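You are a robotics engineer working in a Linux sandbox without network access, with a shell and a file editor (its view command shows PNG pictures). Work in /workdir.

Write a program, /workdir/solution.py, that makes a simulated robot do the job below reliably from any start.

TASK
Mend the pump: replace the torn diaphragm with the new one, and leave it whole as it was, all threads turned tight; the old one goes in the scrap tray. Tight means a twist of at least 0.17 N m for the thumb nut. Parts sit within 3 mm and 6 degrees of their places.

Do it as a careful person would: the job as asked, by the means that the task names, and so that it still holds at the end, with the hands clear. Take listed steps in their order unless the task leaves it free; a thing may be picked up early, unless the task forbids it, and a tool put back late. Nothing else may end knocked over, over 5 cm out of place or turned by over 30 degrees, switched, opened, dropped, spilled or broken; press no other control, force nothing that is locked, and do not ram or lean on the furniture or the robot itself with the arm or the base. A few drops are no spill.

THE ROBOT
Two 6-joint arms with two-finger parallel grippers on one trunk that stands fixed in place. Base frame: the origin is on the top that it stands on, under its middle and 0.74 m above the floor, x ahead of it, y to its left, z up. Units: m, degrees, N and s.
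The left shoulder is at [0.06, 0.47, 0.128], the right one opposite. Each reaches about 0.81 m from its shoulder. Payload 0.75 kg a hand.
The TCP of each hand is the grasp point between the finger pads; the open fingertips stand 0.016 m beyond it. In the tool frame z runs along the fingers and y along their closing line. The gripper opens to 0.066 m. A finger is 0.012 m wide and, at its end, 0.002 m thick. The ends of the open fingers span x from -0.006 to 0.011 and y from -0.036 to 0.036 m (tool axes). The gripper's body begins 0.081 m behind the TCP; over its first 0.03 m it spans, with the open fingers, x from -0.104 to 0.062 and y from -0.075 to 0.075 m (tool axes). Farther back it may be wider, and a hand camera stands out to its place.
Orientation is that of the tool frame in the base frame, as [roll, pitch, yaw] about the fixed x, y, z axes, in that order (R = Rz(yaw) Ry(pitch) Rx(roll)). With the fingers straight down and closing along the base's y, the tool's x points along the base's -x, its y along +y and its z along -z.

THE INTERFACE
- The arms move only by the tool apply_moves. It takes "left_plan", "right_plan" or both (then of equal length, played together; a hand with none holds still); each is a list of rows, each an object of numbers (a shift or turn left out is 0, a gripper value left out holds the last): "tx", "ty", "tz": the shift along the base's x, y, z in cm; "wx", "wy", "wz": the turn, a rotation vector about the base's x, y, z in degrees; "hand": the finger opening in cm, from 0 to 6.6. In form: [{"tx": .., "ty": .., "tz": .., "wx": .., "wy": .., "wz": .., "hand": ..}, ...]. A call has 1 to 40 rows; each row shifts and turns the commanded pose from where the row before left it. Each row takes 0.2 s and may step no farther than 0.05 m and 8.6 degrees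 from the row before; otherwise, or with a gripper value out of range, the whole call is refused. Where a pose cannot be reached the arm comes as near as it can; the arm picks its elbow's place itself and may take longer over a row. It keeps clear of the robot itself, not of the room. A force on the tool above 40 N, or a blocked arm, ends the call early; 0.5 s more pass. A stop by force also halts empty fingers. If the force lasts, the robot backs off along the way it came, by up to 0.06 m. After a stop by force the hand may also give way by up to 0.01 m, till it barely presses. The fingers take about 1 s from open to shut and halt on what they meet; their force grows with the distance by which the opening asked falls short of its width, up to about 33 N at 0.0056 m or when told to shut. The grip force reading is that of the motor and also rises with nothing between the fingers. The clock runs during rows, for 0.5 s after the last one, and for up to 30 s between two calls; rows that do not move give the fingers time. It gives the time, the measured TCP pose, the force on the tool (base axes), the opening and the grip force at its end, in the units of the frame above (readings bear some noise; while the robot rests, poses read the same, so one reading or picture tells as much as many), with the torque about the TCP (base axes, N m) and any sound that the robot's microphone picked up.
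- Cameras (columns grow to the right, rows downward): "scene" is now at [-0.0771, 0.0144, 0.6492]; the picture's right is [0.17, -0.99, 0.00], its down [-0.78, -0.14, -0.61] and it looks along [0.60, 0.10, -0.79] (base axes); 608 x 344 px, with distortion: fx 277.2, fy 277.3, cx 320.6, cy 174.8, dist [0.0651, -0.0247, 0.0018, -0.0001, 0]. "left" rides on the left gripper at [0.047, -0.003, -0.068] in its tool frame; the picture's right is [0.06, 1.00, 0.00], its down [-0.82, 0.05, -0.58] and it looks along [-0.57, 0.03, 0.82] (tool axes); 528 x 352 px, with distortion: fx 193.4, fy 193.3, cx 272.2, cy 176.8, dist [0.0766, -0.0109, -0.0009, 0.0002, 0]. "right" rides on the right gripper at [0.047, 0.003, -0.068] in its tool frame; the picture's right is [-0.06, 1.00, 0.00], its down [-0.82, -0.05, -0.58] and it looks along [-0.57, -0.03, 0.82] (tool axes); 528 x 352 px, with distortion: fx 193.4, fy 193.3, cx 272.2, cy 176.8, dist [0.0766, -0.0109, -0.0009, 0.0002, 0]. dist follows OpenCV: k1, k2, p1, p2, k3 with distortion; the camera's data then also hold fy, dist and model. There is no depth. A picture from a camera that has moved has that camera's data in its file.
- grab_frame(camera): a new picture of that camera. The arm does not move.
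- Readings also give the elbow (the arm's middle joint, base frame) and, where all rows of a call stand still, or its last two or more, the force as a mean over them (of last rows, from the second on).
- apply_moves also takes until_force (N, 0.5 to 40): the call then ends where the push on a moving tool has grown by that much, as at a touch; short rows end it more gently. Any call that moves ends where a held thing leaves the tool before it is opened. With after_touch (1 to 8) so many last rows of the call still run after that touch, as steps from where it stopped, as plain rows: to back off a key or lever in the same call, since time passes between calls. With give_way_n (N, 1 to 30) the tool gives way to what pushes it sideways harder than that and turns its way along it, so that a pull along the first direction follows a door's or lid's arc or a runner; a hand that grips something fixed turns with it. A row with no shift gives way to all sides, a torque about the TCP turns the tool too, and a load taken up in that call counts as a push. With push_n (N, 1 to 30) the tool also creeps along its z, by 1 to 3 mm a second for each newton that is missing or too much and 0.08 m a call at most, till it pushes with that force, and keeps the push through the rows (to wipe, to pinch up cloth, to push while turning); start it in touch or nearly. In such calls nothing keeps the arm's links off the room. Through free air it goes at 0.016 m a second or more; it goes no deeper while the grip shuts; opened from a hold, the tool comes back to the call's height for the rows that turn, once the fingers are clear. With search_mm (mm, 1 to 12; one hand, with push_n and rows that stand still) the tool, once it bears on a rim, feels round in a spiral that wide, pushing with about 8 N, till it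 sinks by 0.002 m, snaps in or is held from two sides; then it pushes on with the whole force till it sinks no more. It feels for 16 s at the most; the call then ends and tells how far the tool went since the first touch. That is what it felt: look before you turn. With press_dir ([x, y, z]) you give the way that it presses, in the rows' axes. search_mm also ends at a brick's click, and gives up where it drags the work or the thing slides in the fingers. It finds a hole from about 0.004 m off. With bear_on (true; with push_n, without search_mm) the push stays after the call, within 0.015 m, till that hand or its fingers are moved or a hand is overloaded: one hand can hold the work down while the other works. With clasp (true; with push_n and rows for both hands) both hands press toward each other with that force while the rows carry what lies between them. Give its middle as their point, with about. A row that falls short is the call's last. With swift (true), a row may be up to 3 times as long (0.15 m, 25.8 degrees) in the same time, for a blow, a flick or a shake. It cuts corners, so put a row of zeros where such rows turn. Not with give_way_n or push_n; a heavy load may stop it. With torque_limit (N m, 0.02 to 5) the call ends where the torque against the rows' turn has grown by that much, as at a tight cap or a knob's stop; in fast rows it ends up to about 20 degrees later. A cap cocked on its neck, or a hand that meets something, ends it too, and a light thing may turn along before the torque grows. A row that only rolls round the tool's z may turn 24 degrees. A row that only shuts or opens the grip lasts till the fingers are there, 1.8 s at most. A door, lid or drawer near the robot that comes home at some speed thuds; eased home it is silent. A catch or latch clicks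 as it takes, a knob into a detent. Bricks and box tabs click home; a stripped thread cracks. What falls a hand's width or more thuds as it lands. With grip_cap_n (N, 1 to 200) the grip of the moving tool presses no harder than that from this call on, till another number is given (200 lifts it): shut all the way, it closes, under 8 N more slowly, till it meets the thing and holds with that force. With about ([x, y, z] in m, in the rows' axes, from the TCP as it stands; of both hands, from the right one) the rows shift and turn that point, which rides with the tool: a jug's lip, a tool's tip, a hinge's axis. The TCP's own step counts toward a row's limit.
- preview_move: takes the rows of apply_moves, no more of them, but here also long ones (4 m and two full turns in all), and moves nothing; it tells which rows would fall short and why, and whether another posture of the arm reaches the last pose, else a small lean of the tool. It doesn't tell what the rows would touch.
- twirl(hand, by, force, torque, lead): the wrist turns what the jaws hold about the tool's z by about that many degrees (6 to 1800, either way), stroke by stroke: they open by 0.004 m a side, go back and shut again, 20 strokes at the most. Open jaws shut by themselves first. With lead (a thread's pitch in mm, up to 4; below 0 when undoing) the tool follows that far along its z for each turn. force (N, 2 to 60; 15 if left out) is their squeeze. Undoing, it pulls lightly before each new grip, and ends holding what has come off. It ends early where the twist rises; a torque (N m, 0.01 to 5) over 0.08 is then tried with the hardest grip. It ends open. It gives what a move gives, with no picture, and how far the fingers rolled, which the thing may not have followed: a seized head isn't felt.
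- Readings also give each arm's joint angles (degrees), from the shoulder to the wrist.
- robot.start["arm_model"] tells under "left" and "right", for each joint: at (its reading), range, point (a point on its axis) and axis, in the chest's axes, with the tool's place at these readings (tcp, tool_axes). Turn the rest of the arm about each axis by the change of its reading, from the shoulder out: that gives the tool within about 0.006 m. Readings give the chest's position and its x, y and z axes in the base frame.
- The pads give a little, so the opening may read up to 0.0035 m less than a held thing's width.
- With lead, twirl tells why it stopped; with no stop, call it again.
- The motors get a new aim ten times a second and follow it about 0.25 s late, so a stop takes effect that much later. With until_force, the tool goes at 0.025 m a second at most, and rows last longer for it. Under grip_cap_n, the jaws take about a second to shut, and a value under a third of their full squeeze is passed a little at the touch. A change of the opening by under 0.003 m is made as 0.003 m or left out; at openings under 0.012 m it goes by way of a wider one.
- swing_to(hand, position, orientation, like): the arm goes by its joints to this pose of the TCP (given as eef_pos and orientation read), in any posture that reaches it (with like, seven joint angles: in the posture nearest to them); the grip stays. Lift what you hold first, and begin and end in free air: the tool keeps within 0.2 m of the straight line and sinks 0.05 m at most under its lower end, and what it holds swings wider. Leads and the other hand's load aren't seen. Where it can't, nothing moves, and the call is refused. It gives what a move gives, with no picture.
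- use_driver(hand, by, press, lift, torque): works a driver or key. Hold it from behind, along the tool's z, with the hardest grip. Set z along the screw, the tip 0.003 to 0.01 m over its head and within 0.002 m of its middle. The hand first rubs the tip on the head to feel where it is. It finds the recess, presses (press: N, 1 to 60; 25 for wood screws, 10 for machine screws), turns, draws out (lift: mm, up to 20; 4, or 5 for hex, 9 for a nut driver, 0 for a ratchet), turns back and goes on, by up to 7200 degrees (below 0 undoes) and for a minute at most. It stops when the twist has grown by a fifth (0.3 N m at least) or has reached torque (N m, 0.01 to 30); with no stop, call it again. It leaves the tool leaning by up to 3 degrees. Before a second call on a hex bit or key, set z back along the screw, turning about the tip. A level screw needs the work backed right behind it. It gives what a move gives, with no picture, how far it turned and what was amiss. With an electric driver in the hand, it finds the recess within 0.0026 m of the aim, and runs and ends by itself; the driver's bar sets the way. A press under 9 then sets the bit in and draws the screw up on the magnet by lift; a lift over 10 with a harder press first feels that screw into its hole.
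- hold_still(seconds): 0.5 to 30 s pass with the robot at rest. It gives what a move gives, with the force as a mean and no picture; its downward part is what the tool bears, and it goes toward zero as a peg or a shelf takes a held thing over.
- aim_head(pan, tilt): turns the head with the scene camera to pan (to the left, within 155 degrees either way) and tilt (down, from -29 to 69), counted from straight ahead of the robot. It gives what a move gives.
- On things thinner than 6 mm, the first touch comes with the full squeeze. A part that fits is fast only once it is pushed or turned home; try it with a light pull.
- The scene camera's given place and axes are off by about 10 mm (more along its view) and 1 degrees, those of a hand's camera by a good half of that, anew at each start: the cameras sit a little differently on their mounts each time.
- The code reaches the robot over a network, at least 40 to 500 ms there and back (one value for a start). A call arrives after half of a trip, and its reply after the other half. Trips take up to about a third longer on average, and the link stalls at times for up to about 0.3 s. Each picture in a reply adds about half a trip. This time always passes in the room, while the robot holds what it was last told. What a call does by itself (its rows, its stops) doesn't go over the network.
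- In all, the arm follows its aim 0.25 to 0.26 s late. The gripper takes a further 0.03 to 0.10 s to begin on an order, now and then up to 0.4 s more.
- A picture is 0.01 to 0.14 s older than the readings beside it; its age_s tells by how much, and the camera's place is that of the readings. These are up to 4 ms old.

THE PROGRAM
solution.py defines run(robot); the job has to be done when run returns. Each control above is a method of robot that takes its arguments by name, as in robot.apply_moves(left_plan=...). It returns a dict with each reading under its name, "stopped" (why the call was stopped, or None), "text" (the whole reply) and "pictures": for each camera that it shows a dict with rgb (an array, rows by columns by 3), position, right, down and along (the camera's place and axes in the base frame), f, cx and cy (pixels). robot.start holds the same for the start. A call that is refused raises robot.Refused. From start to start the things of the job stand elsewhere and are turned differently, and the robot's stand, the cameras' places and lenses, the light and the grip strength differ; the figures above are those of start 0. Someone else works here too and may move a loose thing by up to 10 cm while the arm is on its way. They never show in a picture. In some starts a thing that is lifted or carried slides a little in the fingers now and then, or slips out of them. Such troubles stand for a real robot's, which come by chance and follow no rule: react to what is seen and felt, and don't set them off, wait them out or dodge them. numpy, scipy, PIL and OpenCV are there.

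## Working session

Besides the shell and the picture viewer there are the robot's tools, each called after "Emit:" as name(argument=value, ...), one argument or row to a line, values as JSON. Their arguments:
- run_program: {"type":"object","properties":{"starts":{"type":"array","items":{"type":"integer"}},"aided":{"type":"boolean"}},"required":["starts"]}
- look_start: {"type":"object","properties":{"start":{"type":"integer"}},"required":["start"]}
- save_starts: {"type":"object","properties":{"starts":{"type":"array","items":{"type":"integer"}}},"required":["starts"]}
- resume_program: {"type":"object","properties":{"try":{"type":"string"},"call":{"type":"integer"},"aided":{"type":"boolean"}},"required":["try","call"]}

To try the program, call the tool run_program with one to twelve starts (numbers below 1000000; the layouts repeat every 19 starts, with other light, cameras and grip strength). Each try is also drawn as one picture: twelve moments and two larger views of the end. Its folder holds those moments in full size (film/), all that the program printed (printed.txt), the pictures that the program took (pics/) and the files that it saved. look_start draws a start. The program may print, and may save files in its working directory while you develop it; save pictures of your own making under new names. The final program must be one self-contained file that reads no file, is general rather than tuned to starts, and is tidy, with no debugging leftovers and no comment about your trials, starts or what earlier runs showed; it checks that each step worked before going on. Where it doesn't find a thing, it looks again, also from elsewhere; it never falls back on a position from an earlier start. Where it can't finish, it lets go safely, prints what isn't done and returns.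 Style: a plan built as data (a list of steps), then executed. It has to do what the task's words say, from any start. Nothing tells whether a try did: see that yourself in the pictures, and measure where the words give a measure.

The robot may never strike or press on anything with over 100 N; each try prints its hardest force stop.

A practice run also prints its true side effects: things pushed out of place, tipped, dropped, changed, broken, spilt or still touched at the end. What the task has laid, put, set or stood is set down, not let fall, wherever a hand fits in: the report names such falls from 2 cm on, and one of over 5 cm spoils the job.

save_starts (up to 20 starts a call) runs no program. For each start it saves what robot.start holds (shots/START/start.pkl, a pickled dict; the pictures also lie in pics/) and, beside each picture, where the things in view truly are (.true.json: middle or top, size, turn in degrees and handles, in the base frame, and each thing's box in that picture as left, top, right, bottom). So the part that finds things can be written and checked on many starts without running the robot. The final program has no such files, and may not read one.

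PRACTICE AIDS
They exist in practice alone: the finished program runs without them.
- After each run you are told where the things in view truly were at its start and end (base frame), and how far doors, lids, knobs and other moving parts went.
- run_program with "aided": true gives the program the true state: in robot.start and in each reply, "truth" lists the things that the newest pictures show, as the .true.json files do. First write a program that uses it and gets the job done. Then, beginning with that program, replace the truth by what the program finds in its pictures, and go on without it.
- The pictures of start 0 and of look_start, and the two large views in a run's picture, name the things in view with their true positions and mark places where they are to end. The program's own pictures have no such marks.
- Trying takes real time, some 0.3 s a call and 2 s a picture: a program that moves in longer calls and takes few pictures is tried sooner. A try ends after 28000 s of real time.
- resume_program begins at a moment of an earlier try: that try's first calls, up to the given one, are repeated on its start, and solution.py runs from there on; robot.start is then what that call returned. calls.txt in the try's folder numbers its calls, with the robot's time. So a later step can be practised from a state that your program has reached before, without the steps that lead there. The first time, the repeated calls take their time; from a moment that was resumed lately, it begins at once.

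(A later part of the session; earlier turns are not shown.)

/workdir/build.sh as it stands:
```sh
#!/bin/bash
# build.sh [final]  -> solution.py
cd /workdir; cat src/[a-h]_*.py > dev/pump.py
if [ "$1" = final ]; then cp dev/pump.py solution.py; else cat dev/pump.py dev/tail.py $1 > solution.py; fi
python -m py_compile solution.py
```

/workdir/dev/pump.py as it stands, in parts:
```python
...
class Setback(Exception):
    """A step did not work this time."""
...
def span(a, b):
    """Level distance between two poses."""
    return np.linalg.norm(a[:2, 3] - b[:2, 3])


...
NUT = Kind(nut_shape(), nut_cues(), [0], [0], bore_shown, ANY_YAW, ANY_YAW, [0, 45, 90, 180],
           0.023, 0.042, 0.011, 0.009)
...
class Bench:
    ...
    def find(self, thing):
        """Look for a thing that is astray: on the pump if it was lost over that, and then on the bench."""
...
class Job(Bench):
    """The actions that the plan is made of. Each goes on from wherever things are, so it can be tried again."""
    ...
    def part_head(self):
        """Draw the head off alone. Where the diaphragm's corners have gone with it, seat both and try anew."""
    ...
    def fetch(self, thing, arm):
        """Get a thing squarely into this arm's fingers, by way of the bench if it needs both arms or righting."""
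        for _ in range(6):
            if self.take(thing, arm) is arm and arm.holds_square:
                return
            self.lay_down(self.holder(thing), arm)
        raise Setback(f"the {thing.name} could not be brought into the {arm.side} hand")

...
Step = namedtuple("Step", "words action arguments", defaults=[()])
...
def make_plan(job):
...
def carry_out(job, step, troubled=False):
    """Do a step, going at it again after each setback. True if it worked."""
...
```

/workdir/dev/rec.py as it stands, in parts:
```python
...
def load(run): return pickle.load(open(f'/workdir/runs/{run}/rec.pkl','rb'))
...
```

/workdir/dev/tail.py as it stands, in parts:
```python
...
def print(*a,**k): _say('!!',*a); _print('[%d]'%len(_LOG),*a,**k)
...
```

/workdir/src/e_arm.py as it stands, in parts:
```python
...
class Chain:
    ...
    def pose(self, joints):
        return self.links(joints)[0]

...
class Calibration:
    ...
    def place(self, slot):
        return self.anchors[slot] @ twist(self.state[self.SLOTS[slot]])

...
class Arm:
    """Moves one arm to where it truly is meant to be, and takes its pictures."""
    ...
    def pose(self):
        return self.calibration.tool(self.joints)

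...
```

```bash
cd /workdir && ls dev | head -100; cat dev/tail.py; grep -n "grab_frame" runs/052_start513/calls.txt | sed -n 55,110p | cut -c1-160; ls runs/052_start513/pics | grep png | sed -n 55,120p | tr '\n' ' '
```

```text
__pycache__
arm.py
ba1.pkl
ba1.py
collect.py
devlib.py
ed.py
exp.py
final_042.py
final_045.py
final_051.py
geo.py
kin.py
off.py
parts.py
pump.py
rec.py
replay.py
res.py
s1.py
s2.py
s3.py
s4.py
s5.py
s6.py
sum.sh
t1.pkl
t1.py
t10.py
t11.py
t12.py
t13.py
t14.py
t15.py
t16.py
t17.py
t18.py
t19.py
t2.py
t20.py
t21.py
t22.py
t23.py
t24.py
t25.py
t26.py
t27.py
t28.py
t29.py
t3.py
t30.py
t31.py
t32.py
t33.py
t34.py
t35.py
t4.pkl
t4.py
t40.py
t41.py
t42.py
t43.py
t44.py
t45.py
t46.py
t47.py
t48.py
t49.py
t5.pkl
t5.py
t50.pkl
t50.py
t51.py
t51_0.pkl
t51_1.pkl
t51a.log
t51b.log
t52.py
t53.py
t54.py
t55.py
t56.py
t57.pkl
t57.py
t58.py
t59.py
t6.py
t7.py
t8.py
t9.py
tail.py
track.py
x1.py
x2.py
zoom.py

# ---- development only
import pickle as _pickle, time as _time, functools as _ft, os as _os
np.set_printoptions(precision=1, suppress=True, linewidth=220)
_T={}; _LOG=[]; _OUT=[]; _FITS=[]
_MM=np.r_[[1e3]*3,[57.3]*3]
def _say(*a): _OUT.append('%4d '%len(_LOG)+' '.join(str(x) for x in a))
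class _Rec:
    def __init__(s,robot): s._r=robot; s.start=robot.start; s.Refused=robot.Refused
    def __getattr__(s,name):
        def call(**kw):
            t=_time.time()
            try: r=getattr(s._r,name)(**kw); _T[name]=_T.get(name,0)+_time.time()-t
            except s.Refused as e:
                _LOG.append((name,kw,str(e))); raise
            _LOG.append((name,kw,r))
            if r.get('stopped'): _say('   STOPPED',name,r['stopped'])
            extra=[l for l in r['text'].split('\n') if 'sound' in l.lower() or 'heard' in l.lower()]
            if extra: _say('   SOUND',extra)
            return r
        return call
def _wrap(cls,name,after=None,before=None):
    f=getattr(cls,name) if cls else globals()[name]
    @_ft.wraps(f)
    def g(*a,**k):
        if before: before(*a,**k)
        r=f(*a,**k)
        if after: after(r,*a,**k)
        return r
    setattr(cls,name,g) if cls else globals().__setitem__(name,g)
def _nm(x): return getattr(x,'name',None) or getattr(x,'side',None) or ''
def _p(P): return 'None' if P is None else '%s y%.1f l%.1f'%(P[:3,3]*1e3,yaw_of(P),lean_of(P))
def _F(arm):
    r=_LOG[-1][2]; return 'F%s'%np.array(r[arm.side+'_force'])
def _truth(name):
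    for n,k,r in _LOG[::-1]:
        if n=='grab_frame': return [(t['centre'],t['yaw'],t['tilt']) for t in r.get('truth') or [] if t['name']==name]
for _n in 'take_up take_off fetch lay_down scrap fit undo run_down tighten sight measure_pump survey recover set_down check_seat shut_on see_tray'.split():
    _wrap(Job,_n,before=lambda s,*a,_n=_n,**k:_say('>',_n,*[_nm(x) for x in a if _nm(x)]))
_wrap(Job,'find',before=lambda s,t:t.astray and _say('> find',t.name,_p(t.pose)))
def _m(r,view,shape,guess,spread,*a,**k):
    _say('      fit#%d q%.2f'%(len(_FITS),r.quality),untwist(inv(guess)@r.pose)*_MM); _FITS.append((view,shape,r,a[0] if a else ()) if _os.environ.get('REPLAY') else None)
_wrap(None,'measure',_m)
_wrap(None,'search',lambda r,*a,**k:_say('      search',*['%.2f %s'%(s,_p(P)) for s,P in r[:2]]))
_wrap(None,'covered',lambda r,v,c,*a:_say('    covered',c,'%.3f'%r))
_wrap(None,'nut_lies',lambda r,v,p:_say('      lie',_p(r[0][r[1].argmax()])))
_wrap(None,'best_route',lambda r,arm,*a:_say('    route',arm.side,r and [(arm.chain.pose(q)[:3,3]*1e3).round() for q in r]))
_wrap(Arm,'settle',lambda r,a,P,*x:_say('    settle',apart(a.pose,P)*_MM))
_wrap(Arm,'lower',lambda r,a,P:_say('    lower',apart(a.pose,P)*_MM,_F(a)))
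_wrap(Arm,'roll',lambda r,a,by,**k:_say('    roll %.0f'%a.rolled,'Mz',_LOG[-1][2][a.side+'_torque'][2],_F(a),'gap',a.gap,r) if a.gap<0.03 else None)
_wrap(Arm,'see_grip',lambda r,a,v:_say('    grip',untwist(a.grip@DOWNWARD)*_MM,'gap',a.gap,'square',a.holds_square,'world',_p(a.pose@a.grip)))
_wrap(Job,'track',lambda r,s,a,t,v,**k:_say('    track',t.name,r and _p(t.pose),r and [round(float(t.kind.mark(v,r.pose@upright((0,0,0),k))),2) for k in t.kind.alike]))
_wrap(Job,'see_seated',lambda r,s,t,v:_say('    seated',t.name,r,None if t.seat is None else t.seat*1e3))
_wrap(Job,'measure_pump',lambda r,s:_say('    pump',_p(s.pump),np.degrees(s.fitter.calibration.state[:6]),s.fitter.calibration.state[6:12]*_MM))
_wrap(Job,'measure_tray',lambda r,s,*a:_say('    tray moved %.1f'%(r*1e3),_p(s.tray)))
import copy as _copy
_SNAPS={}; _JOB=[]; _AK=('command','way','grip','grip_seen','finger_quality')
def _snap(job):
    return _copy.deepcopy(dict(arms=[dict(cal={k:getattr(a.calibration,k) for k in ('state','spread','anchors','nominal_mount')},fr=vars(a.friction),load=a.load and a.load.name,
        **{k:getattr(a,k) for k in _AK+('joints','gap')},resting=a in job.resting) for a in job.arms],
        things=[{k:v for k,v in vars(t).items() if k not in ('kind','last_view')} for t in job.things],fitter=job.fitter and job.fitter.side,**{k:getattr(job,k) for k in ('pump','tray','leaflet')}))
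def _restore(job,s,live=False):
    s=_copy.deepcopy(s)
    for t,d in zip(job.things,s['things']): vars(t).update(d); t.votes=d.get('votes',0)
    job.resting.clear()
    for a,d in zip(job.arms,s['arms']):
        vars(a.calibration).update(d['cal']); vars(a.friction).update(d['fr']); a.load=next((t for t in job.things if t.name==d['load']),None)
        for k in _AK+(() if live else ('joints','gap')): setattr(a,k,d.get(k))
        if d['resting']: job.resting.add(a)
    job.fitter=next((a for a in job.arms if a.side==s['fitter']),None)
    for k in ('pump','tray','leaflet'): setattr(job,k,s[k])
_wrap(Job,'__init__',lambda r,s,*a:_JOB.append(s))
_wrap(Arm,'look',lambda r,a:_SNAPS.__setitem__(('look',len(_LOG)),_snap(_JOB[-1])))
_wrap(None,'carry_out',before=lambda job,step,**k:(_say('STEP',step.words),_SNAPS.__setitem__(('step',len(_LOG)),_snap(job))))
_print=print
def print(*a,**k): _say('!!',*a); _print('[%d]'%len(_LOG),*a,**k)
_run=run
def run(robot):
    t=_time.time()
    try: _run(_Rec(robot))
    finally:
        if not _os.environ.get('REPLAY'):
            open('trace.txt','w').write('\n'.join(_OUT)+'\n'); _pickle.dump((robot.start,_LOG),open('rec.pkl','wb')); _pickle.dump((_SNAPS,_JOB[-1].free),open('snaps.pkl','wb'))
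        _print('calls',len(_LOG),'real %.0f s'%(_time.time()-t),{k:round(v) for k,v in _T.items()},'cpu %.0f'%_time.process_time())

_wrap(Job,'see_askew',lambda r,s,t,v:_say('    askew',t.name,r))
_wrap(Job,'confirm',lambda r,s,a,t:_say('    confirm',t.name,r))
339:339 635.0 s grab_frame
342:342 648.1 s grab_frame
344:344 652.7 s grab_frame
346:346 656.1 s grab_frame
348:348 660.0 s grab_frame
352:352 673.2 s grab_frame
355:355 681.0 s grab_frame
358:358 692.5 s grab_frame
361:361 702.0 s grab_frame
363:363 704.0 s grab_frame
365:365 706.3 s grab_frame
367:367 709.6 s grab_frame
369:369 712.9 s grab_frame
371:371 718.6 s grab_frame
373:373 722.8 s grab_frame
375:375 726.2 s grab_frame
377:377 729.6 s grab_frame
380:380 742.0 s grab_frame
382:382 745.5 s grab_frame
385:385 757.5 s grab_frame
387:387 760.9 s grab_frame
389:389 764.6 s grab_frame
391:391 770.1 s grab_frame
395:395 786.0 s grab_frame
398:398 793.6 s grab_frame
401:401 806.8 s grab_frame
403:403 811.3 s grab_frame
405:405 814.7 s grab_frame
407:407 818.6 s grab_frame
411:411 831.5 s grab_frame
413:413 835.0 s grab_frame
415:415 843.1 s grab_frame
418:418 849.5 s grab_frame
421:421 860.9 s grab_frame
424:424 870.2 s grab_frame
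426:426 872.2 s grab_frame
428:428 874.5 s grab_frame
430:430 877.7 s grab_frame
432:432 881.0 s grab_frame
434:434 886.5 s grab_frame
436:436 890.6 s grab_frame
438:438 893.9 s grab_frame
440:440 897.2 s grab_frame
443:443 909.4 s grab_frame
445:445 912.8 s grab_frame
448:448 924.6 s grab_frame
450:450 928.0 s grab_frame
452:452 931.6 s grab_frame
454:454 937.1 s grab_frame
458:458 952.8 s grab_frame
462:462 961.8 s grab_frame
465:465 974.9 s grab_frame
467:467 979.0 s grab_frame
469:469 982.6 s grab_frame
471:471 986.6 s grab_frame
475:475 999.6 s grab_frame
372_left.png 374_left.png 379_left.png 383_left.png 386_right.png 388_right.png 391_right.png 393_right.png 397_left.png 400_left.png 404_left.png 407_scene.png 409_scene.png 411_scene.png 413_scene.png 415_scene.png 417_left.png 419_left.png 421_left.png 423_left.png 426_right.png 428_right.png 432_left.png 434_left.png 436_left.png 438_left.png 442_left.png 446_left.png 449_right.png 451_right.png 453_right.png 455_right.png 459_left.png 461_left.png 464_left.png 467_left.png 470_left.png 473_scene.png 475_scene.png 477_scene.png 479_scene.png 481_scene.png 483_left.png 485_left.png 487_left.png 489_left.png 492_right.png 494_right.png 497_left.png 500_left.png 502_left.png 504_left.png 508_left.png 512_left.png 515_right.png 518_right.png 520_right.png 522_right.png 526_left.png 528_left.png 530_left.png 533_left.png 536_left.png 540_scene.png 542_scene.png 544_scene.png 
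```

```bash
cd /workdir && sed -n 240,300p runs/052_start513/calls.txt | cut -c1-140; ls runs/052_start513/pics | grep png | sed -n 1,56p | tr '\n' ' '; cat dev/replay.py dev/zoom.py dev/devlib.py dev/rec.py | head -150
```

```text
240 437.8 s apply_moves
241 437.9 s grab_frame
242 439.6 s apply_moves
243 440.9 s apply_moves
244 442.1 s apply_moves
245 443.3 s apply_moves
246 444.5 s apply_moves
247 445.7 s apply_moves
248 446.9 s apply_moves
249 448.5 s apply_moves
250 450.5 s apply_moves
251 450.6 s grab_frame
252 455.4 s apply_moves
253 457.0 s apply_moves
254 458.4 s apply_moves
255 458.5 s grab_frame
256 460.0 s apply_moves
257 461.2 s apply_moves
258 462.5 s apply_moves
259 463.7 s apply_moves
260 464.9 s apply_moves
261 466.1 s apply_moves
262 467.3 s apply_moves
263 468.5 s apply_moves
264 469.7 s apply_moves
265 470.9 s apply_moves
266 472.1 s apply_moves
267 473.3 s apply_moves
268 474.5 s apply_moves
269 475.7 s apply_moves
270 477.0 s apply_moves
271 478.2 s apply_moves
272 479.4 s apply_moves
273 480.6 s apply_moves
274 481.8 s apply_moves
275 483.1 s apply_moves
276 484.3 s apply_moves
277 485.5 s apply_moves
278 486.7 s apply_moves
279 486.8 s grab_frame
280 489.1 s apply_moves
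281 493.7 s apply_moves
282 493.8 s grab_frame
283 495.7 s apply_moves
284 498.7 s apply_moves
285 499.5 s swing_to
286 501.5 s apply_moves
287 504.1 s apply_moves
288 504.2 s grab_frame
289 507.6 s apply_moves
290 507.7 s grab_frame
291 516.0 s apply_moves
292 516.1 s grab_frame
293 519.4 s apply_moves
294 522.2 s apply_moves
295 522.3 s grab_frame
296 525.8 s apply_moves
297 533.6 s apply_moves
298 533.7 s grab_frame
299 540.8 s apply_moves
300 541.9 s aim_head
000_left.png 000_right.png 000_scene.png 002_scene.png 004_scene.png 006_scene.png 008_scene.png 010_scene.png 017_scene.png 019_scene.png 021_scene.png 024_left.png 026_left.png 029_left.png 033_left.png 035_left.png 040_left.png 044_scene.png 047_right.png 053_left.png 135_left.png 140_left.png 151_left.png 156_left.png 228_left.png 233_left.png 243_left.png 248_left.png 271_left.png 274_left.png 275_left.png 279_left.png 290_left.png 294_left.png 319_left.png 323_left.png 329_left.png 331_left.png 334_left.png 337_left.png 340_left.png 343_scene.png 345_scene.png 347_scene.png 349_scene.png 351_scene.png 353_left.png 355_left.png 357_left.png 359_left.png 362_right.png 365_right.png 368_left.png 370_left.png 372_left.png 374_left.png # replay a run offline with the code that made it (plus the current tail) and save its snapshots
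import sys,os,pickle; os.environ['REPLAY']='1'
run=sys.argv[1]; d=f'/workdir/runs/{run}/'
src=open(d+'solution.py').read().split('# ---- development only')[0]+open('/workdir/dev/tail.py').read()
G={'__name__':'sol'}; exec(compile(src,'sol','exec'),G)
st,L=pickle.load(open(d+'rec.pkl','rb'))
class R:
    start=st; Refused=type('Refused',(Exception,),{}); i=0
    def __getattr__(s,n):
        def call(**k):
            m,kw,r=L[R.i]; R.i+=1; assert m==n,(R.i,m,n)
            if isinstance(r,str): raise R.Refused(r)
            return r
        return call
G['run'](R()); pickle.dump((G['_SNAPS'],G['_JOB'][-1].free),open(d+'snaps.pkl','wb'))
import cv2,numpy as np
def zoom(rgb,x0,y0,x1,y1,s,grid=20,gamma=1.0):
    im=rgb[y0:y1,x0:x1,::-1]
    if gamma!=1: im=(255*(im/255.)**gamma).astype(np.uint8)
    im=cv2.resize(im,None,fx=s,fy=s,interpolation=cv2.INTER_CUBIC)
    if grid:
        for x in range((x0//grid+1)*grid,x1,grid):
            X=int((x-x0+.5)*s); cv2.line(im,(X,0),(X,8),(0,0,255),1); cv2.putText(im,str(x),(X-12,20),0,0.4,(0,0,255),1)
            for y in range((y0//grid+1)*grid,y1,grid):
                cv2.circle(im,(X,int((y-y0+.5)*s)),1,(255,0,255),-1)
        for y in range((y0//grid+1)*grid,y1,grid):
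            Y=int((y-y0+.5)*s); cv2.line(im,(0,Y),(8,Y),(0,0,255),1); cv2.putText(im,str(y),(10,Y+4),0,0.4,(0,0,255),1)
    return im
import numpy as np, pickle, time
from scipy.spatial.transform import Rotation as Rot
def pose(r,h):
    return np.array(r[h+'_eef_pos']), Rot.from_euler('xyz',r[h+'_orientation'],degrees=True)
def down(yaw,tilt=0):
    return Rot.from_euler('z',yaw,degrees=True)*Rot.from_euler('y',-tilt,degrees=True)*Rot.from_euler('xyz',[180,0,180],degrees=True)
class A:
    def __init__(s,robot,h):
        s.robot=robot; s.h=h; s.st=robot.start; s.p,s.R=pose(s.st,h); s.log=[]
    def rep(s,tag):
        p,R=pose(s.st,s.h); h=s.h
        print(tag,'t',s.st['time_s'],'p',p,'err mm',np.round((p-s.p)*1e3,1),'rot',np.round((R*s.R.inv()).as_rotvec(degrees=True),1),'F',s.st[h+'_force'],'T',s.st[h+'_torque'],'gap',s.st[h+'_finger_gap'],s.st[h+'_gripper_force'],s.st['stopped'] or '')
    def go(s,p=None,R=None,hand=None,step=0.03,still=0,tag='go',**kw):
        p=s.p if p is None else np.array(p,float); R=s.R if R is None else R
        d=p-s.p; w=(R*s.R.inv()).as_rotvec(degrees=True)
        n=int(max(1,np.ceil(np.linalg.norm(d)/step-1e-6),np.ceil(np.linalg.norm(w)/7)))
        rows=[dict(tx=d[0]*100/n,ty=d[1]*100/n,tz=d[2]*100/n,wx=w[0]/n,wy=w[1]/n,wz=w[2]/n) for i in range(n)]+[{'tx':0} for i in range(still)]
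        if hand is not None:
            for r in rows: r['hand']=hand
        s.st=s.robot.apply_moves(**{s.h+'_plan':rows},**kw); s.p=p; s.R=R
        s.rep(tag)
    def shot(s,cam=None,tag=''):
        cam=cam or s.h
        r=s.robot.grab_frame(camera=cam)
        s.log.append(dict(tag=tag,cam=cam,pic=r['pictures'][cam],st={k:v for k,v in s.st.items() if k!='pictures'},r={k:v for k,v in r.items() if k!='pictures'}))
        return r
    def save(s,name):
        pickle.dump(dict(log=s.log,start=s.robot.start),open(name,'wb'))
import pickle,sys,numpy as np
from scipy.spatial.transform import Rotation as Rot
np.set_printoptions(precision=1,suppress=True,linewidth=220)
def load(run): return pickle.load(open(f'/workdir/runs/{run}/rec.pkl','rb'))
if __name__=='__main__':
    st,L=load(sys.argv[1]); a,b=int(sys.argv[2]),int(sys.argv[3]); side='left'
    for i,(n,k,r) in enumerate(L):
        side='left' if 'left_plan' in k or k.get('hand')=='left' or k.get('camera')=='left' else 'right' if 'right_plan' in k or k.get('hand')=='right' or k.get('camera')=='right' else side
        if a<=i+1<=b:
            rows=k.get(side+'_plan'); s=''
            if rows: s='%2d rows %s %s'%(len(rows),np.array([sum(x.get(c,0) for x in rows)*m for c,m in (('tx',10),('ty',10),('tz',10),('wz',1))]),rows[-1].get('hand',''))
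            if n=='grab_frame': print(i+1,'picture',k); continue
            if isinstance(r,str): print(i+1,n,s,'REFUSED',r); continue
            print(i+1,n[:5],side[0],s,{x:y for x,y in k.items() if x in('grip_cap_n','torque_limit','until_force')} or '','t%.0f'%r['time_s'],np.array(r[side+'_eef_pos'])*1e3,'F',np.array(r[side+'_force']),'Mz',r[side+'_torque'][2],'gap',r[side+'_finger_gap'],r[side+'_gripper_force'],(r['stopped'] or '')[:60])
```

```bash
cd /workdir && python - <<'E'
import cv2,numpy as np
d='runs/052_start513/pics/'
n=['329_left','331_left','334_left','337_left','340_left','345_scene','353_left','355_left','357_left']
ims=[cv2.resize(cv2.imread(d+x+'.png'),(528,352)) for x in n]
for i,x in zip(ims,n): cv2.putText(i,x,(5,15),0,0.5,(0,255,255),1)
cv2.imwrite('/tmp/m513.png',np.vstack([np.hstack(ims[i:i+3]) for i in (0,3,6)]))
E
```

```text
(no output)
```

View /tmp/m513.png

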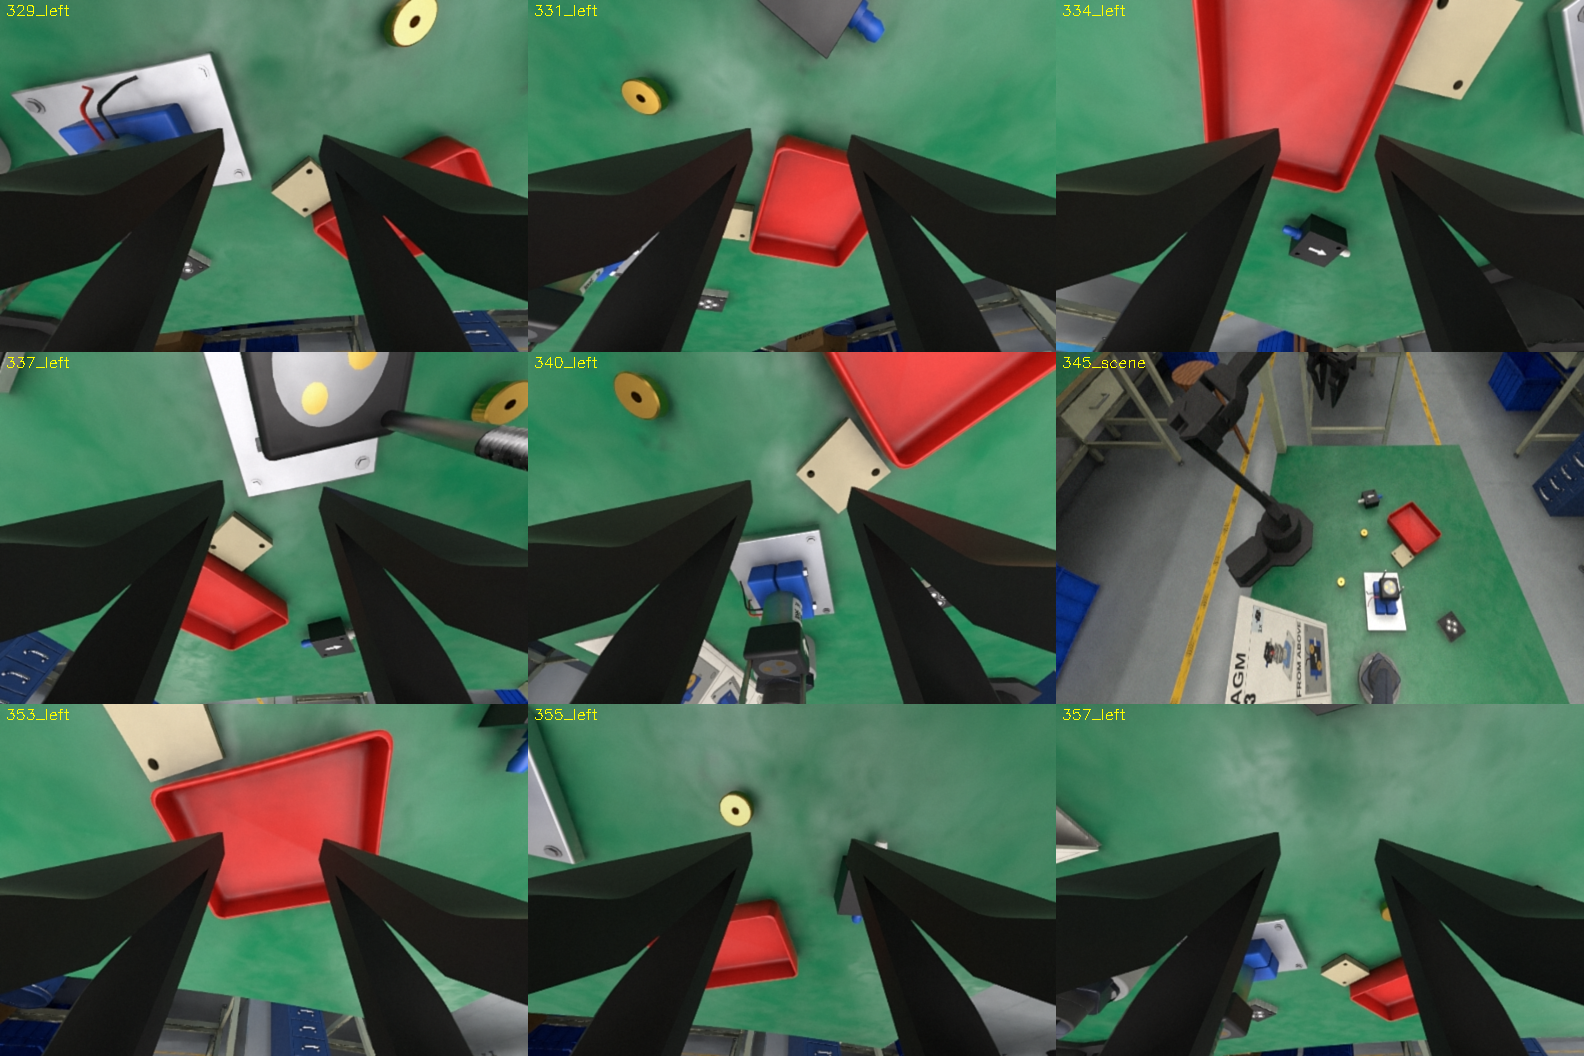

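```bash
cd /workdir && ls runs | wc -l; ls runs | sed 's/_.*//' | uniq -c | tr '\n' ';'; echo; grep -H "slipped" runs/*/printed.txt | grep -v "^runs/04[6-9]" | sed 's/runs.//; s/.printed.txt//' | cut -c1-150; echo; grep -l "Not done" runs/*/printed.txt | tr '\n' ' '; df -h /workdir | tail -1; nproc
```

```text
242
      1 002;      1 003;      1 004;      3 005;      5 006;      1 007;      1 008;      1 009;      1 010;      1 011;      1 012;      1 013;      1 014;      1 015;      1 016;      1 017;      1 018;      1 019;      1 020;      1 021;      1 022;      1 023;      1 024;     12 025;      7 026;      1 027;      1 028;      2 029;      6 030;     12 031;     12 032;      1 033;      1 034;      1 035;      1 036;      1 037;      1 038;     12 039;     12 040;     11 041;     12 042;     11 043;     11 044;     12 045;      2 046;     12 047;     12 048;     12 049;     12 050;     12 051;     11 052;
030_start23:[297] put the torn diaphragm in the scrap tray: the torn diaphragm slipped out of the fingers
031_start23:[313] put the torn diaphragm in the scrap tray: the torn diaphragm slipped out of the fingers
031_start8:[121] take the first nut off: the first nut slipped out of the fingers
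032_start100:[200] take the second nut off: the second nut slipped out of the fingers
032_start100:[469] put the head back: the head slipped out of the fingers
032_start107:[474] put the first nut on and run it down: the first nut slipped out of the fingers
032_start109:[356] put the torn diaphragm in the scrap tray: the torn diaphragm slipped out of the fingers
032_start111:[207] take the second nut off: the second nut slipped out of the fingers
032_start111:[233] take the second nut off: the second nut slipped out of the fingers
039_start112:[129] take the first nut off: the first nut slipped out of the fingers
039_start112:[305] lay the head aside: the head slipped out of the fingers
039_start112:[675] put the second nut on and run it down: the second nut slipped out of the fingers
039_start112:[699] put the second nut on and run it down: the second nut slipped out of the fingers
039_start123:[121] take the first nut off: the first nut slipped out of the fingers
040_start112:[297] put the torn diaphragm in the scrap tray: the torn diaphragm slipped out of the fingers
040_start112:[322] put the torn diaphragm in the scrap tray: the torn diaphragm slipped out of the fingers
040_start112:[418] fit the new diaphragm: the new diaphragm slipped out of the fingers
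040_start128:[124] take the first nut off: the first nut slipped out of the fingers
040_start128:[158] take the first nut off: the first nut slipped out of the fingers
040_start128:[191] take the first nut off: the first nut slipped out of the fingers
040_start128:[221] take the first nut off: the first nut slipped out of the fingers
040_start128:[250] take the first nut off: the first nut slipped out of the fingers
040_start128:[279] take the first nut off: the first nut slipped out of the fingers
040_start128:[310] take the first nut off: the first nut slipped out of the fingers
040_start128:[344] take the first nut off: the first nut slipped out of the fingers
040_start128:[372] take the first nut off: the first nut slipped out of the fingers
040_start129:[282] put the torn diaphragm in the scrap tray: the torn diaphragm slipped out of the fingers
041_start128:[230] take the second nut off: the second nut slipped out of the fingers
041_start128:[366] put the torn diaphragm in the scrap tray: the torn diaphragm slipped out of the fingers
041_start134:[269] put the torn diaphragm in the scrap tray: the torn diaphragm slipped out of the fingers
041_start135:[109] take the first nut off: the first nut slipped out of the fingers
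041_start135:[241] part the head from the torn diaphragm: the head slipped out of the fingers
041_start142:[288] put the torn diaphragm in the scrap tray: the torn diaphragm slipped out of the fingers
042_start200:put the head back: the head slipped out of the fingers
042_start207:take the first nut off: the first nut slipped out of the fingers
042_start209:lay the head aside: the head slipped out of the fingers
043_start212:[342] put the torn diaphragm in the scrap tray: the torn diaphragm slipped out of the fingers
043_start215:[189] take the second nut off: the second nut slipped out of the fingers
043_start217:[483] put the first nut on and run it down: the first nut slipped out of the fingers
043_start220:[114] take the first nut off: the first nut slipped out of the fingers
043_start221:[123] take the first nut off: the first nut slipped out of the fingers
044_start225:[534] put the second nut on and run it down: the second nut slipped out of the fingers
044_start228:[303] fit the new diaphragm: the new diaphragm slipped out of the fingers
044_start232:[206] take the second nut off: the second nut slipped out of the fingers
044_start232:[362] put the torn diaphragm in the scrap tray: the torn diaphragm slipped out of the fingers
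044_start308:[361] fit the new diaphragm: the new diaphragm slipped out of the fingers
050_start420:[384] put the head back: the head slipped out of the fingers
050_start423:[288] put the torn diaphragm in the scrap tray: the torn diaphragm slipped out of the fingers
050_start427:[233] part the head from the torn diaphragm: the head slipped out of the fingers
050_start427:[341] fit the new diaphragm: the new diaphragm slipped out of the fingers
050_start427:[486] put the first nut on and run it down: the first nut slipped out of the fingers
050_start427:[530] put the first nut on and run it down: the first nut slipped out of the fingers
050_start428:[220] part the head from the torn diaphragm: the head slipped out of the fingers
051_start501:take the second nut off: the second nut slipped out of the fingers
051_start503:take the first nut off: the first nut slipped out of the fingers
051_start503:put the head back: the head slipped out of the fingers
051_start503:put the second nut on and run it down: the second nut slipped out of the fingers
052_start513:put the torn diaphragm in the scrap tray: the torn diaphragm slipped out of the fingers

runs/027_start0/printed.txt runs/028_start0/printed.txt runs/029_start1/printed.txt runs/030_start23/printed.txt runs/030_start3/printed.txt runs/039_start118/printed.txt runs/040_start118/printed.txt runs/040_start128/printed.txt runs/047_start225/printed.txt runs/047_start231/printed.txt runs/047_start416/printed.txt runs/052_start513/printed.txt /dev/vda        252G   16G   66G  20% /
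2
```

```bash
cd /workdir && cat dev/x2.py; echo ------; cat dev/res.py; echo -----; cat dev/sum.sh; ls -t dev | head -12; diff <(sed -n '/# ---- development only/,$p' runs/049_start*/solution.py | head -200) dev/tail.py | head -120
```

```text
def _nuts(): 
    for n,k,r in _LOG[::-1]:
        if n=='grab_frame': return [((np.array(t['centre'])*1e3).round().tolist(),t['tilt']) for t in r.get('truth') or [] if 'nut' in t['name']]
def _drop(job,thing):
    arm=job.holder(thing); arm.load=None; thing.place(arm.pose@arm.grip,astray=True); arm.fingers(0.042)
    job.robot.hold_still(seconds=1.5); arm.look()
def _run(robot):
    job=Job(robot); rng=np.random.default_rng(int(abs(robot.start['left_eef_pos'][0]*1e4)+abs(robot.start['right_eef_pos'][1]*1e6)+robot.start['pictures']['left']['rgb'].sum()))
    for step in make_plan(job)[:4]: carry_out(job,step)
    arm=job.fitter; count=0
    for t in job.nuts:
        if not carry_out(job,Step('first',job.fetch,[t,arm])): return
        while count<8:
            count+=1; mode=rng.choice(['stud','pump','path','path','low']); a=rng.uniform(0,6.28); u=np.array([np.cos(a),np.sin(a),0])
            def go():
                job.fetch(t,arm)
                if mode in('stud','pump'):
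                    d,h=(rng.uniform(0.001,0.004),rng.uniform(0.001,0.012)) if mode=='stud' else (rng.uniform(0.005,0.06),rng.uniform(0.015,0.06))
                    place=job.seating(t,arm.grip); P=job.pump@shifted(place,u*d+UP*(STUD_TIP+h-place[2,3]))@inv(arm.grip)
                    job.travel(arm,shifted(P,UP*0.02)); arm.move(P,0.005); arm.settle(P)
                else:
                    P=job.parking(arm,arm); s=rng.uniform(0,1) if mode=='path' else 0
                    P=shifted(P,UP*(0.045+(0.2*rng.uniform(0.3,1) if mode=='path' else 0))+(job.pump[:3,3]-P[:3,3])*s*0.7)
                    P=shifted(P,UP*(0.2-P[2,3])*(P[2,3]<0.2 and span(P,job.pump)<0.14))
                    job.travel(arm,P@inv(arm.grip))
            if not carry_out(job,Step('go',go)): return
            _drop(job,t); n=len(_LOG); print('DROP',mode,_nuts())
            ok=carry_out(job,Step('back',job.fetch,[t,arm]),troubled=True); print('RESULT',ok,len(_LOG)-n)
            if not ok: break
        if count>=8: break
    carry_out(job,Step('set down',job.empty_hands),troubled=True); job.rest_both()
ATTEMPTS=4
------

def _resume(robot,run,n,kind='look'):
    d=f'/workdir/runs/{run}/'; start,L=_pickle.load(open(d+'rec.pkl','rb')); snaps,free=_pickle.load(open(d+'snaps.pkl','rb'))
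    robot._r.start=robot.start=start; job=Job(robot); job.free=free; _restore(job,snaps[kind,n]); _LOG.append(L[n-1]); return job
def _tr(tag,*names): print(tag,*[(n,_truth(n)) for n in names])
-----
#!/bin/bash
# sum.sh BATCH: per try, the twist reached, the stops, and the hardest reading
cd /workdir/dev; python - "$@" <<'P'
from off import *
import glob,sys,re
for d in sorted(glob.glob('/workdir/runs/%s_*'%sys.argv[1])):
    s,L=pickle.load(open(d+'/rec.pkl','rb')); T=open(d+'/trace.txt').read()
    F=max(np.linalg.norm(r[a+'_force']) for n,k,r in L if isinstance(r,dict) and 'left_force' in r for a in ('left','right'))
    tw=[max(map(abs,map(float,re.findall(r'Mz (\S+)',p))),default=0) for p in T.split('STEP ') if p.startswith('tighten')]
    rd=[(p.count('> shut_on'),p.count('False')) for p in T.split('STEP ') if 'run it down' in p[:45]]
    ref=[r[:60] for n,k,r in L if isinstance(r,str)]
    print(os.path.basename(d),'F %.0f'%F,'twist',tw,'run-down',rd,ref)
P
final_051.py
pump.py
t59.py
t58.py
t57.pkl
t57.py
t56.py
tail.py
t55.py
t54.py
t53.py
t52.py
0a1
> 
87,200d87
< 
< def _nuts(): 
<     for n,k,r in _LOG[::-1]:
<         if n=='grab_frame': return [((np.array(t['centre'])*1e3).round().tolist(),t['tilt']) for t in r.get('truth') or [] if 'nut' in t['name']]
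< def _drop(job,thing):
<     arm=job.holder(thing); arm.load=None; thing.place(arm.pose@arm.grip,astray=True); arm.fingers(0.042)
<     job.robot.hold_still(seconds=1.5); arm.look()
< def _run(robot):
<     job=Job(robot); rng=np.random.default_rng(int(abs(robot.start['left_eef_pos'][0]*1e4)+abs(robot.start['right_eef_pos'][1]*1e6)+robot.start['pictures']['left']['rgb'].sum()))
<     for step in make_plan(job)[:4]: carry_out(job,step)
<     arm=job.fitter; count=0
<     for t in job.nuts:
<         if not carry_out(job,Step('first',job.fetch,[t,arm])): return
<         while count<8:
<             count+=1; mode=rng.choice(['stud','pump','path','path','low']); a=rng.uniform(0,6.28); u=np.array([np.cos(a),np.sin(a),0])
<             def go():
<                 job.fetch(t,arm)
<                 if mode in('stud','pump'):
<                     d,h=(rng.uniform(0.001,0.004),rng.uniform(0.001,0.012)) if mode=='stud' else (rng.uniform(0.005,0.06),rng.uniform(0.015,0.06))
<                     place=job.seating(t,arm.grip); P=job.pump@shifted(place,u*d+UP*(STUD_TIP+h-place[2,3]))@inv(arm.grip)
<                     job.travel(arm,shifted(P,UP*0.02)); arm.move(P,0.005); arm.settle(P)
<                 else:
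<                     P=job.parking(arm,arm); s=rng.uniform(0,1) if mode=='path' else 0
<                     P=shifted(P,UP*(0.045+(0.2*rng.uniform(0.3,1) if mode=='path' else 0))+(job.pump[:3,3]-P[:3,3])*s*0.7)
<                     P=shifted(P,UP*(0.2-P[2,3])*(P[2,3]<0.2 and span(P,job.pump)<0.14))
<                     job.travel(arm,P@inv(arm.grip))
<             if not carry_out(job,Step('go',go)): return
<             _drop(job,t); n=len(_LOG); print('DROP',mode,_nuts())
<             ok=carry_out(job,Step('back',job.fetch,[t,arm]),troubled=True); print('RESULT',ok,len(_LOG)-n)
<             if not ok: break
<         if count>=8: break
<     carry_out(job,Step('set down',job.empty_hands),troubled=True); job.rest_both()
< ATTEMPTS=4
< """Mend the pump: nuts off, head off, torn diaphragm to the tray, new one on, head on, nuts tight.
< 
< Things are found by colour patterns and measured by fitting edge models to the hand's pictures.
< The same pictures calibrate each arm, so that a part can be put over the studs within a millimetre.
< """
< from collections import namedtuple
< from functools import cached_property
< from itertools import groupby, islice, product
< 
< import cv2
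< import numpy as np
< from scipy.sparse.csgraph import dijkstra
< from scipy.spatial.transform import Rotation
< 
< AXES = np.eye(3)
< UP = AXES[2]
< DOWNWARD = np.diag([-1.0, 1, -1, 1])
< 
< 
< class Setback(Exception):
<     """A step did not work this time."""
< 
< 
< class NoWay(Setback):
<     """An arm cannot get to a pose without touching something."""
< 
< 
< # ---------------------------------------------------------------- geometry
< 
< def frame(place=(0, 0, 0), axes=AXES):
<     pose = np.eye(4)
<     pose[:3, 3], pose[:3, :3] = place, axes
<     return pose
< 
< 
< def turn(vector):
<     return cv2.Rodrigues(np.asarray(vector, float))[0]
< 
< 
< def upright(place, yaw=0.0):
<     return frame(place, turn(UP * np.radians(yaw)))
< 
< 
< def pitched(angle):
<     return frame(axes=turn(AXES[1] * np.radians(angle)))
< 
< 
< def rotvec(axes):
<     return Rotation.from_matrix(axes).as_rotvec()
< 
< 
< def inv(pose):
<     return frame(-pose[:3, :3].T @ pose[:3, 3], pose[:3, :3].T)
< 
< 
< def twist(step):
<     return frame(step[:3], turn(step[3:6]))
< 
< 
< def untwist(pose):
<     return np.r_[pose[:3, 3], rotvec(pose[:3, :3])]
< 
< 
< def carry(pose, points):
<     return points @ pose[:3, :3].T + pose[:3, 3]
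< 
< 
< def shifted(pose, by):
<     return frame(pose[:3, 3] + by, pose[:3, :3])
< 
< 
< def apart(a, b):
<     """Shift and turn from pose b to pose a, in the base's axes."""
<     return np.r_[a[:3, 3] - b[:3, 3], rotvec(a[:3, :3] @ b[:3, :3].T)]
< 
< 
< def distance(a, b):
<     """One figure for how far two poses are apart: the shift, with the turn counted at an arm of 3 cm."""
<     return np.linalg.norm(apart(a, b) * np.repeat([1, 0.03], 3))
< 
< 
```

```bash
cd /workdir && cat > dev/x3.py <<'E'

# practice only: let go of the head or a diaphragm in mid-carry, to see how it lands and whether it is recovered
_S=dict(rng=None,count=0,open=None,rate=0.0)
_play=Arm.play
def _dplay(arm,commands,opening=None,wait=0,**o):
    t=arm.load
    if t is not None and t.kind is not NUT and opening is None and len(commands)<=40 and len(commands)>3 and _S['rng'] is not None and _S['open'] is None:
        hit=np.flatnonzero(_S['rng'].random(len(commands)-2)<_S['rate'])
        if len(hit):
            at_=arm.chain.pose(commands[hit[0]])@arm.grip
            _play(arm,commands,0.066,int(hit[0]),**o)
            arm.load=None; t.place(arm.pose@arm.grip,astray=True); _S['count']+=1; _S['open']=(t,len(_LOG),at_)
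            arm.robot.hold_still(seconds=1)
            raise Setback('DROP '+t.name)
    return _play(arm,commands,opening,wait,**o)
Arm.play=_dplay
def _report(ok):
    if _S['open'] is None: return
    t,n,at_=_S['open']; _S['open']=None; nm={'head':'valve head'}.get(t.name,t.name)
    tr=next((x for m,k,r in _LOG[n:] if m=='grab_frame' for x in r.get('truth') or [] if x['name']==nm),None)
    print('RESULT',ok,t.name,'at',n,'calls',len(_LOG)-n,'from',(at_[:3,3]*1e3).round(),'to',tr and ((np.array(tr['centre'])*1e3).round().tolist(),tr['tilt']))
def _do(job,words,action,t):
    for k in range(4):
        _S['rate']=0.025*(k<3 and _S['count']<_MAX)
        try: action(t); return True
        except (Setback,job.robot.Refused,ValueError) as e: print(words,e)
        _S['rate']=0
        def back():
            job.find(t)
            if t.seat is None: job.fetch(t,job.fitter)
        ok=carry_out(job,Step('back',back),troubled=True); _report(ok)
        if not ok: return False
    return carry_out(job,Step(words,action,[t]))
_MAX=16
def _run(robot):
    job=Job(robot); rng=np.random.default_rng(int(abs(robot.start['left_eef_pos'][0]*1e4)+abs(robot.start['right_eef_pos'][1]*1e6)+robot.start['pictures']['left']['rgb'].sum()))
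    for step in make_plan(job)[:7]:
        if not carry_out(job,step): return
    _S['rng']=rng; bad=set()
    todo=[('aside',job.lay_aside,job.head),('scrap',job.scrap,job.torn)]+[('fit',job.fit,job.new),('fit',job.fit,job.head),('part',lambda t:job.part_head(),job.head),('aside',job.lay_aside,job.head),('aside',job.lay_aside,job.new)]*3
    for words,action,t in todo:
        if _S['count']>=_MAX or len(_LOG)>1300: break
        if t in bad or (t is job.head and job.new in bad): continue
        if not _do(job,words,action,t):
            bad.add(t); carry_out(job,Step('set down',job.empty_hands),troubled=True)
            if t.seat is not None or span(t.pose,job.pump)<0.04: break
    carry_out(job,Step('set down',job.empty_hands),troubled=True); carry_out(job,Step('rest',job.rest_both))
ATTEMPTS=3
E
./build.sh dev/x3.py && python - <<'E'
import pickle
s,L=pickle.load(open('/workdir/runs/050_start420/rec.pkl','rb'))
for n,k,r in L:
    if n=='grab_frame' and r.get('truth'): print(r['truth'][:2]); break
E
```

```text
[{'name': 'new diaphragm', 'centre': [0.284, -0.072, 0.006], 'size': [0.054, 0.054, 0.012], 'yaw': 11.0, 'tilt': 0, 'foot_top_z': [0.0, 0.012]}, {'name': 'mend scrap', 'top': [0.365, 0.251, 0.004], 'size': [0.144, 0.114], 'yaw': 26.0}]
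```

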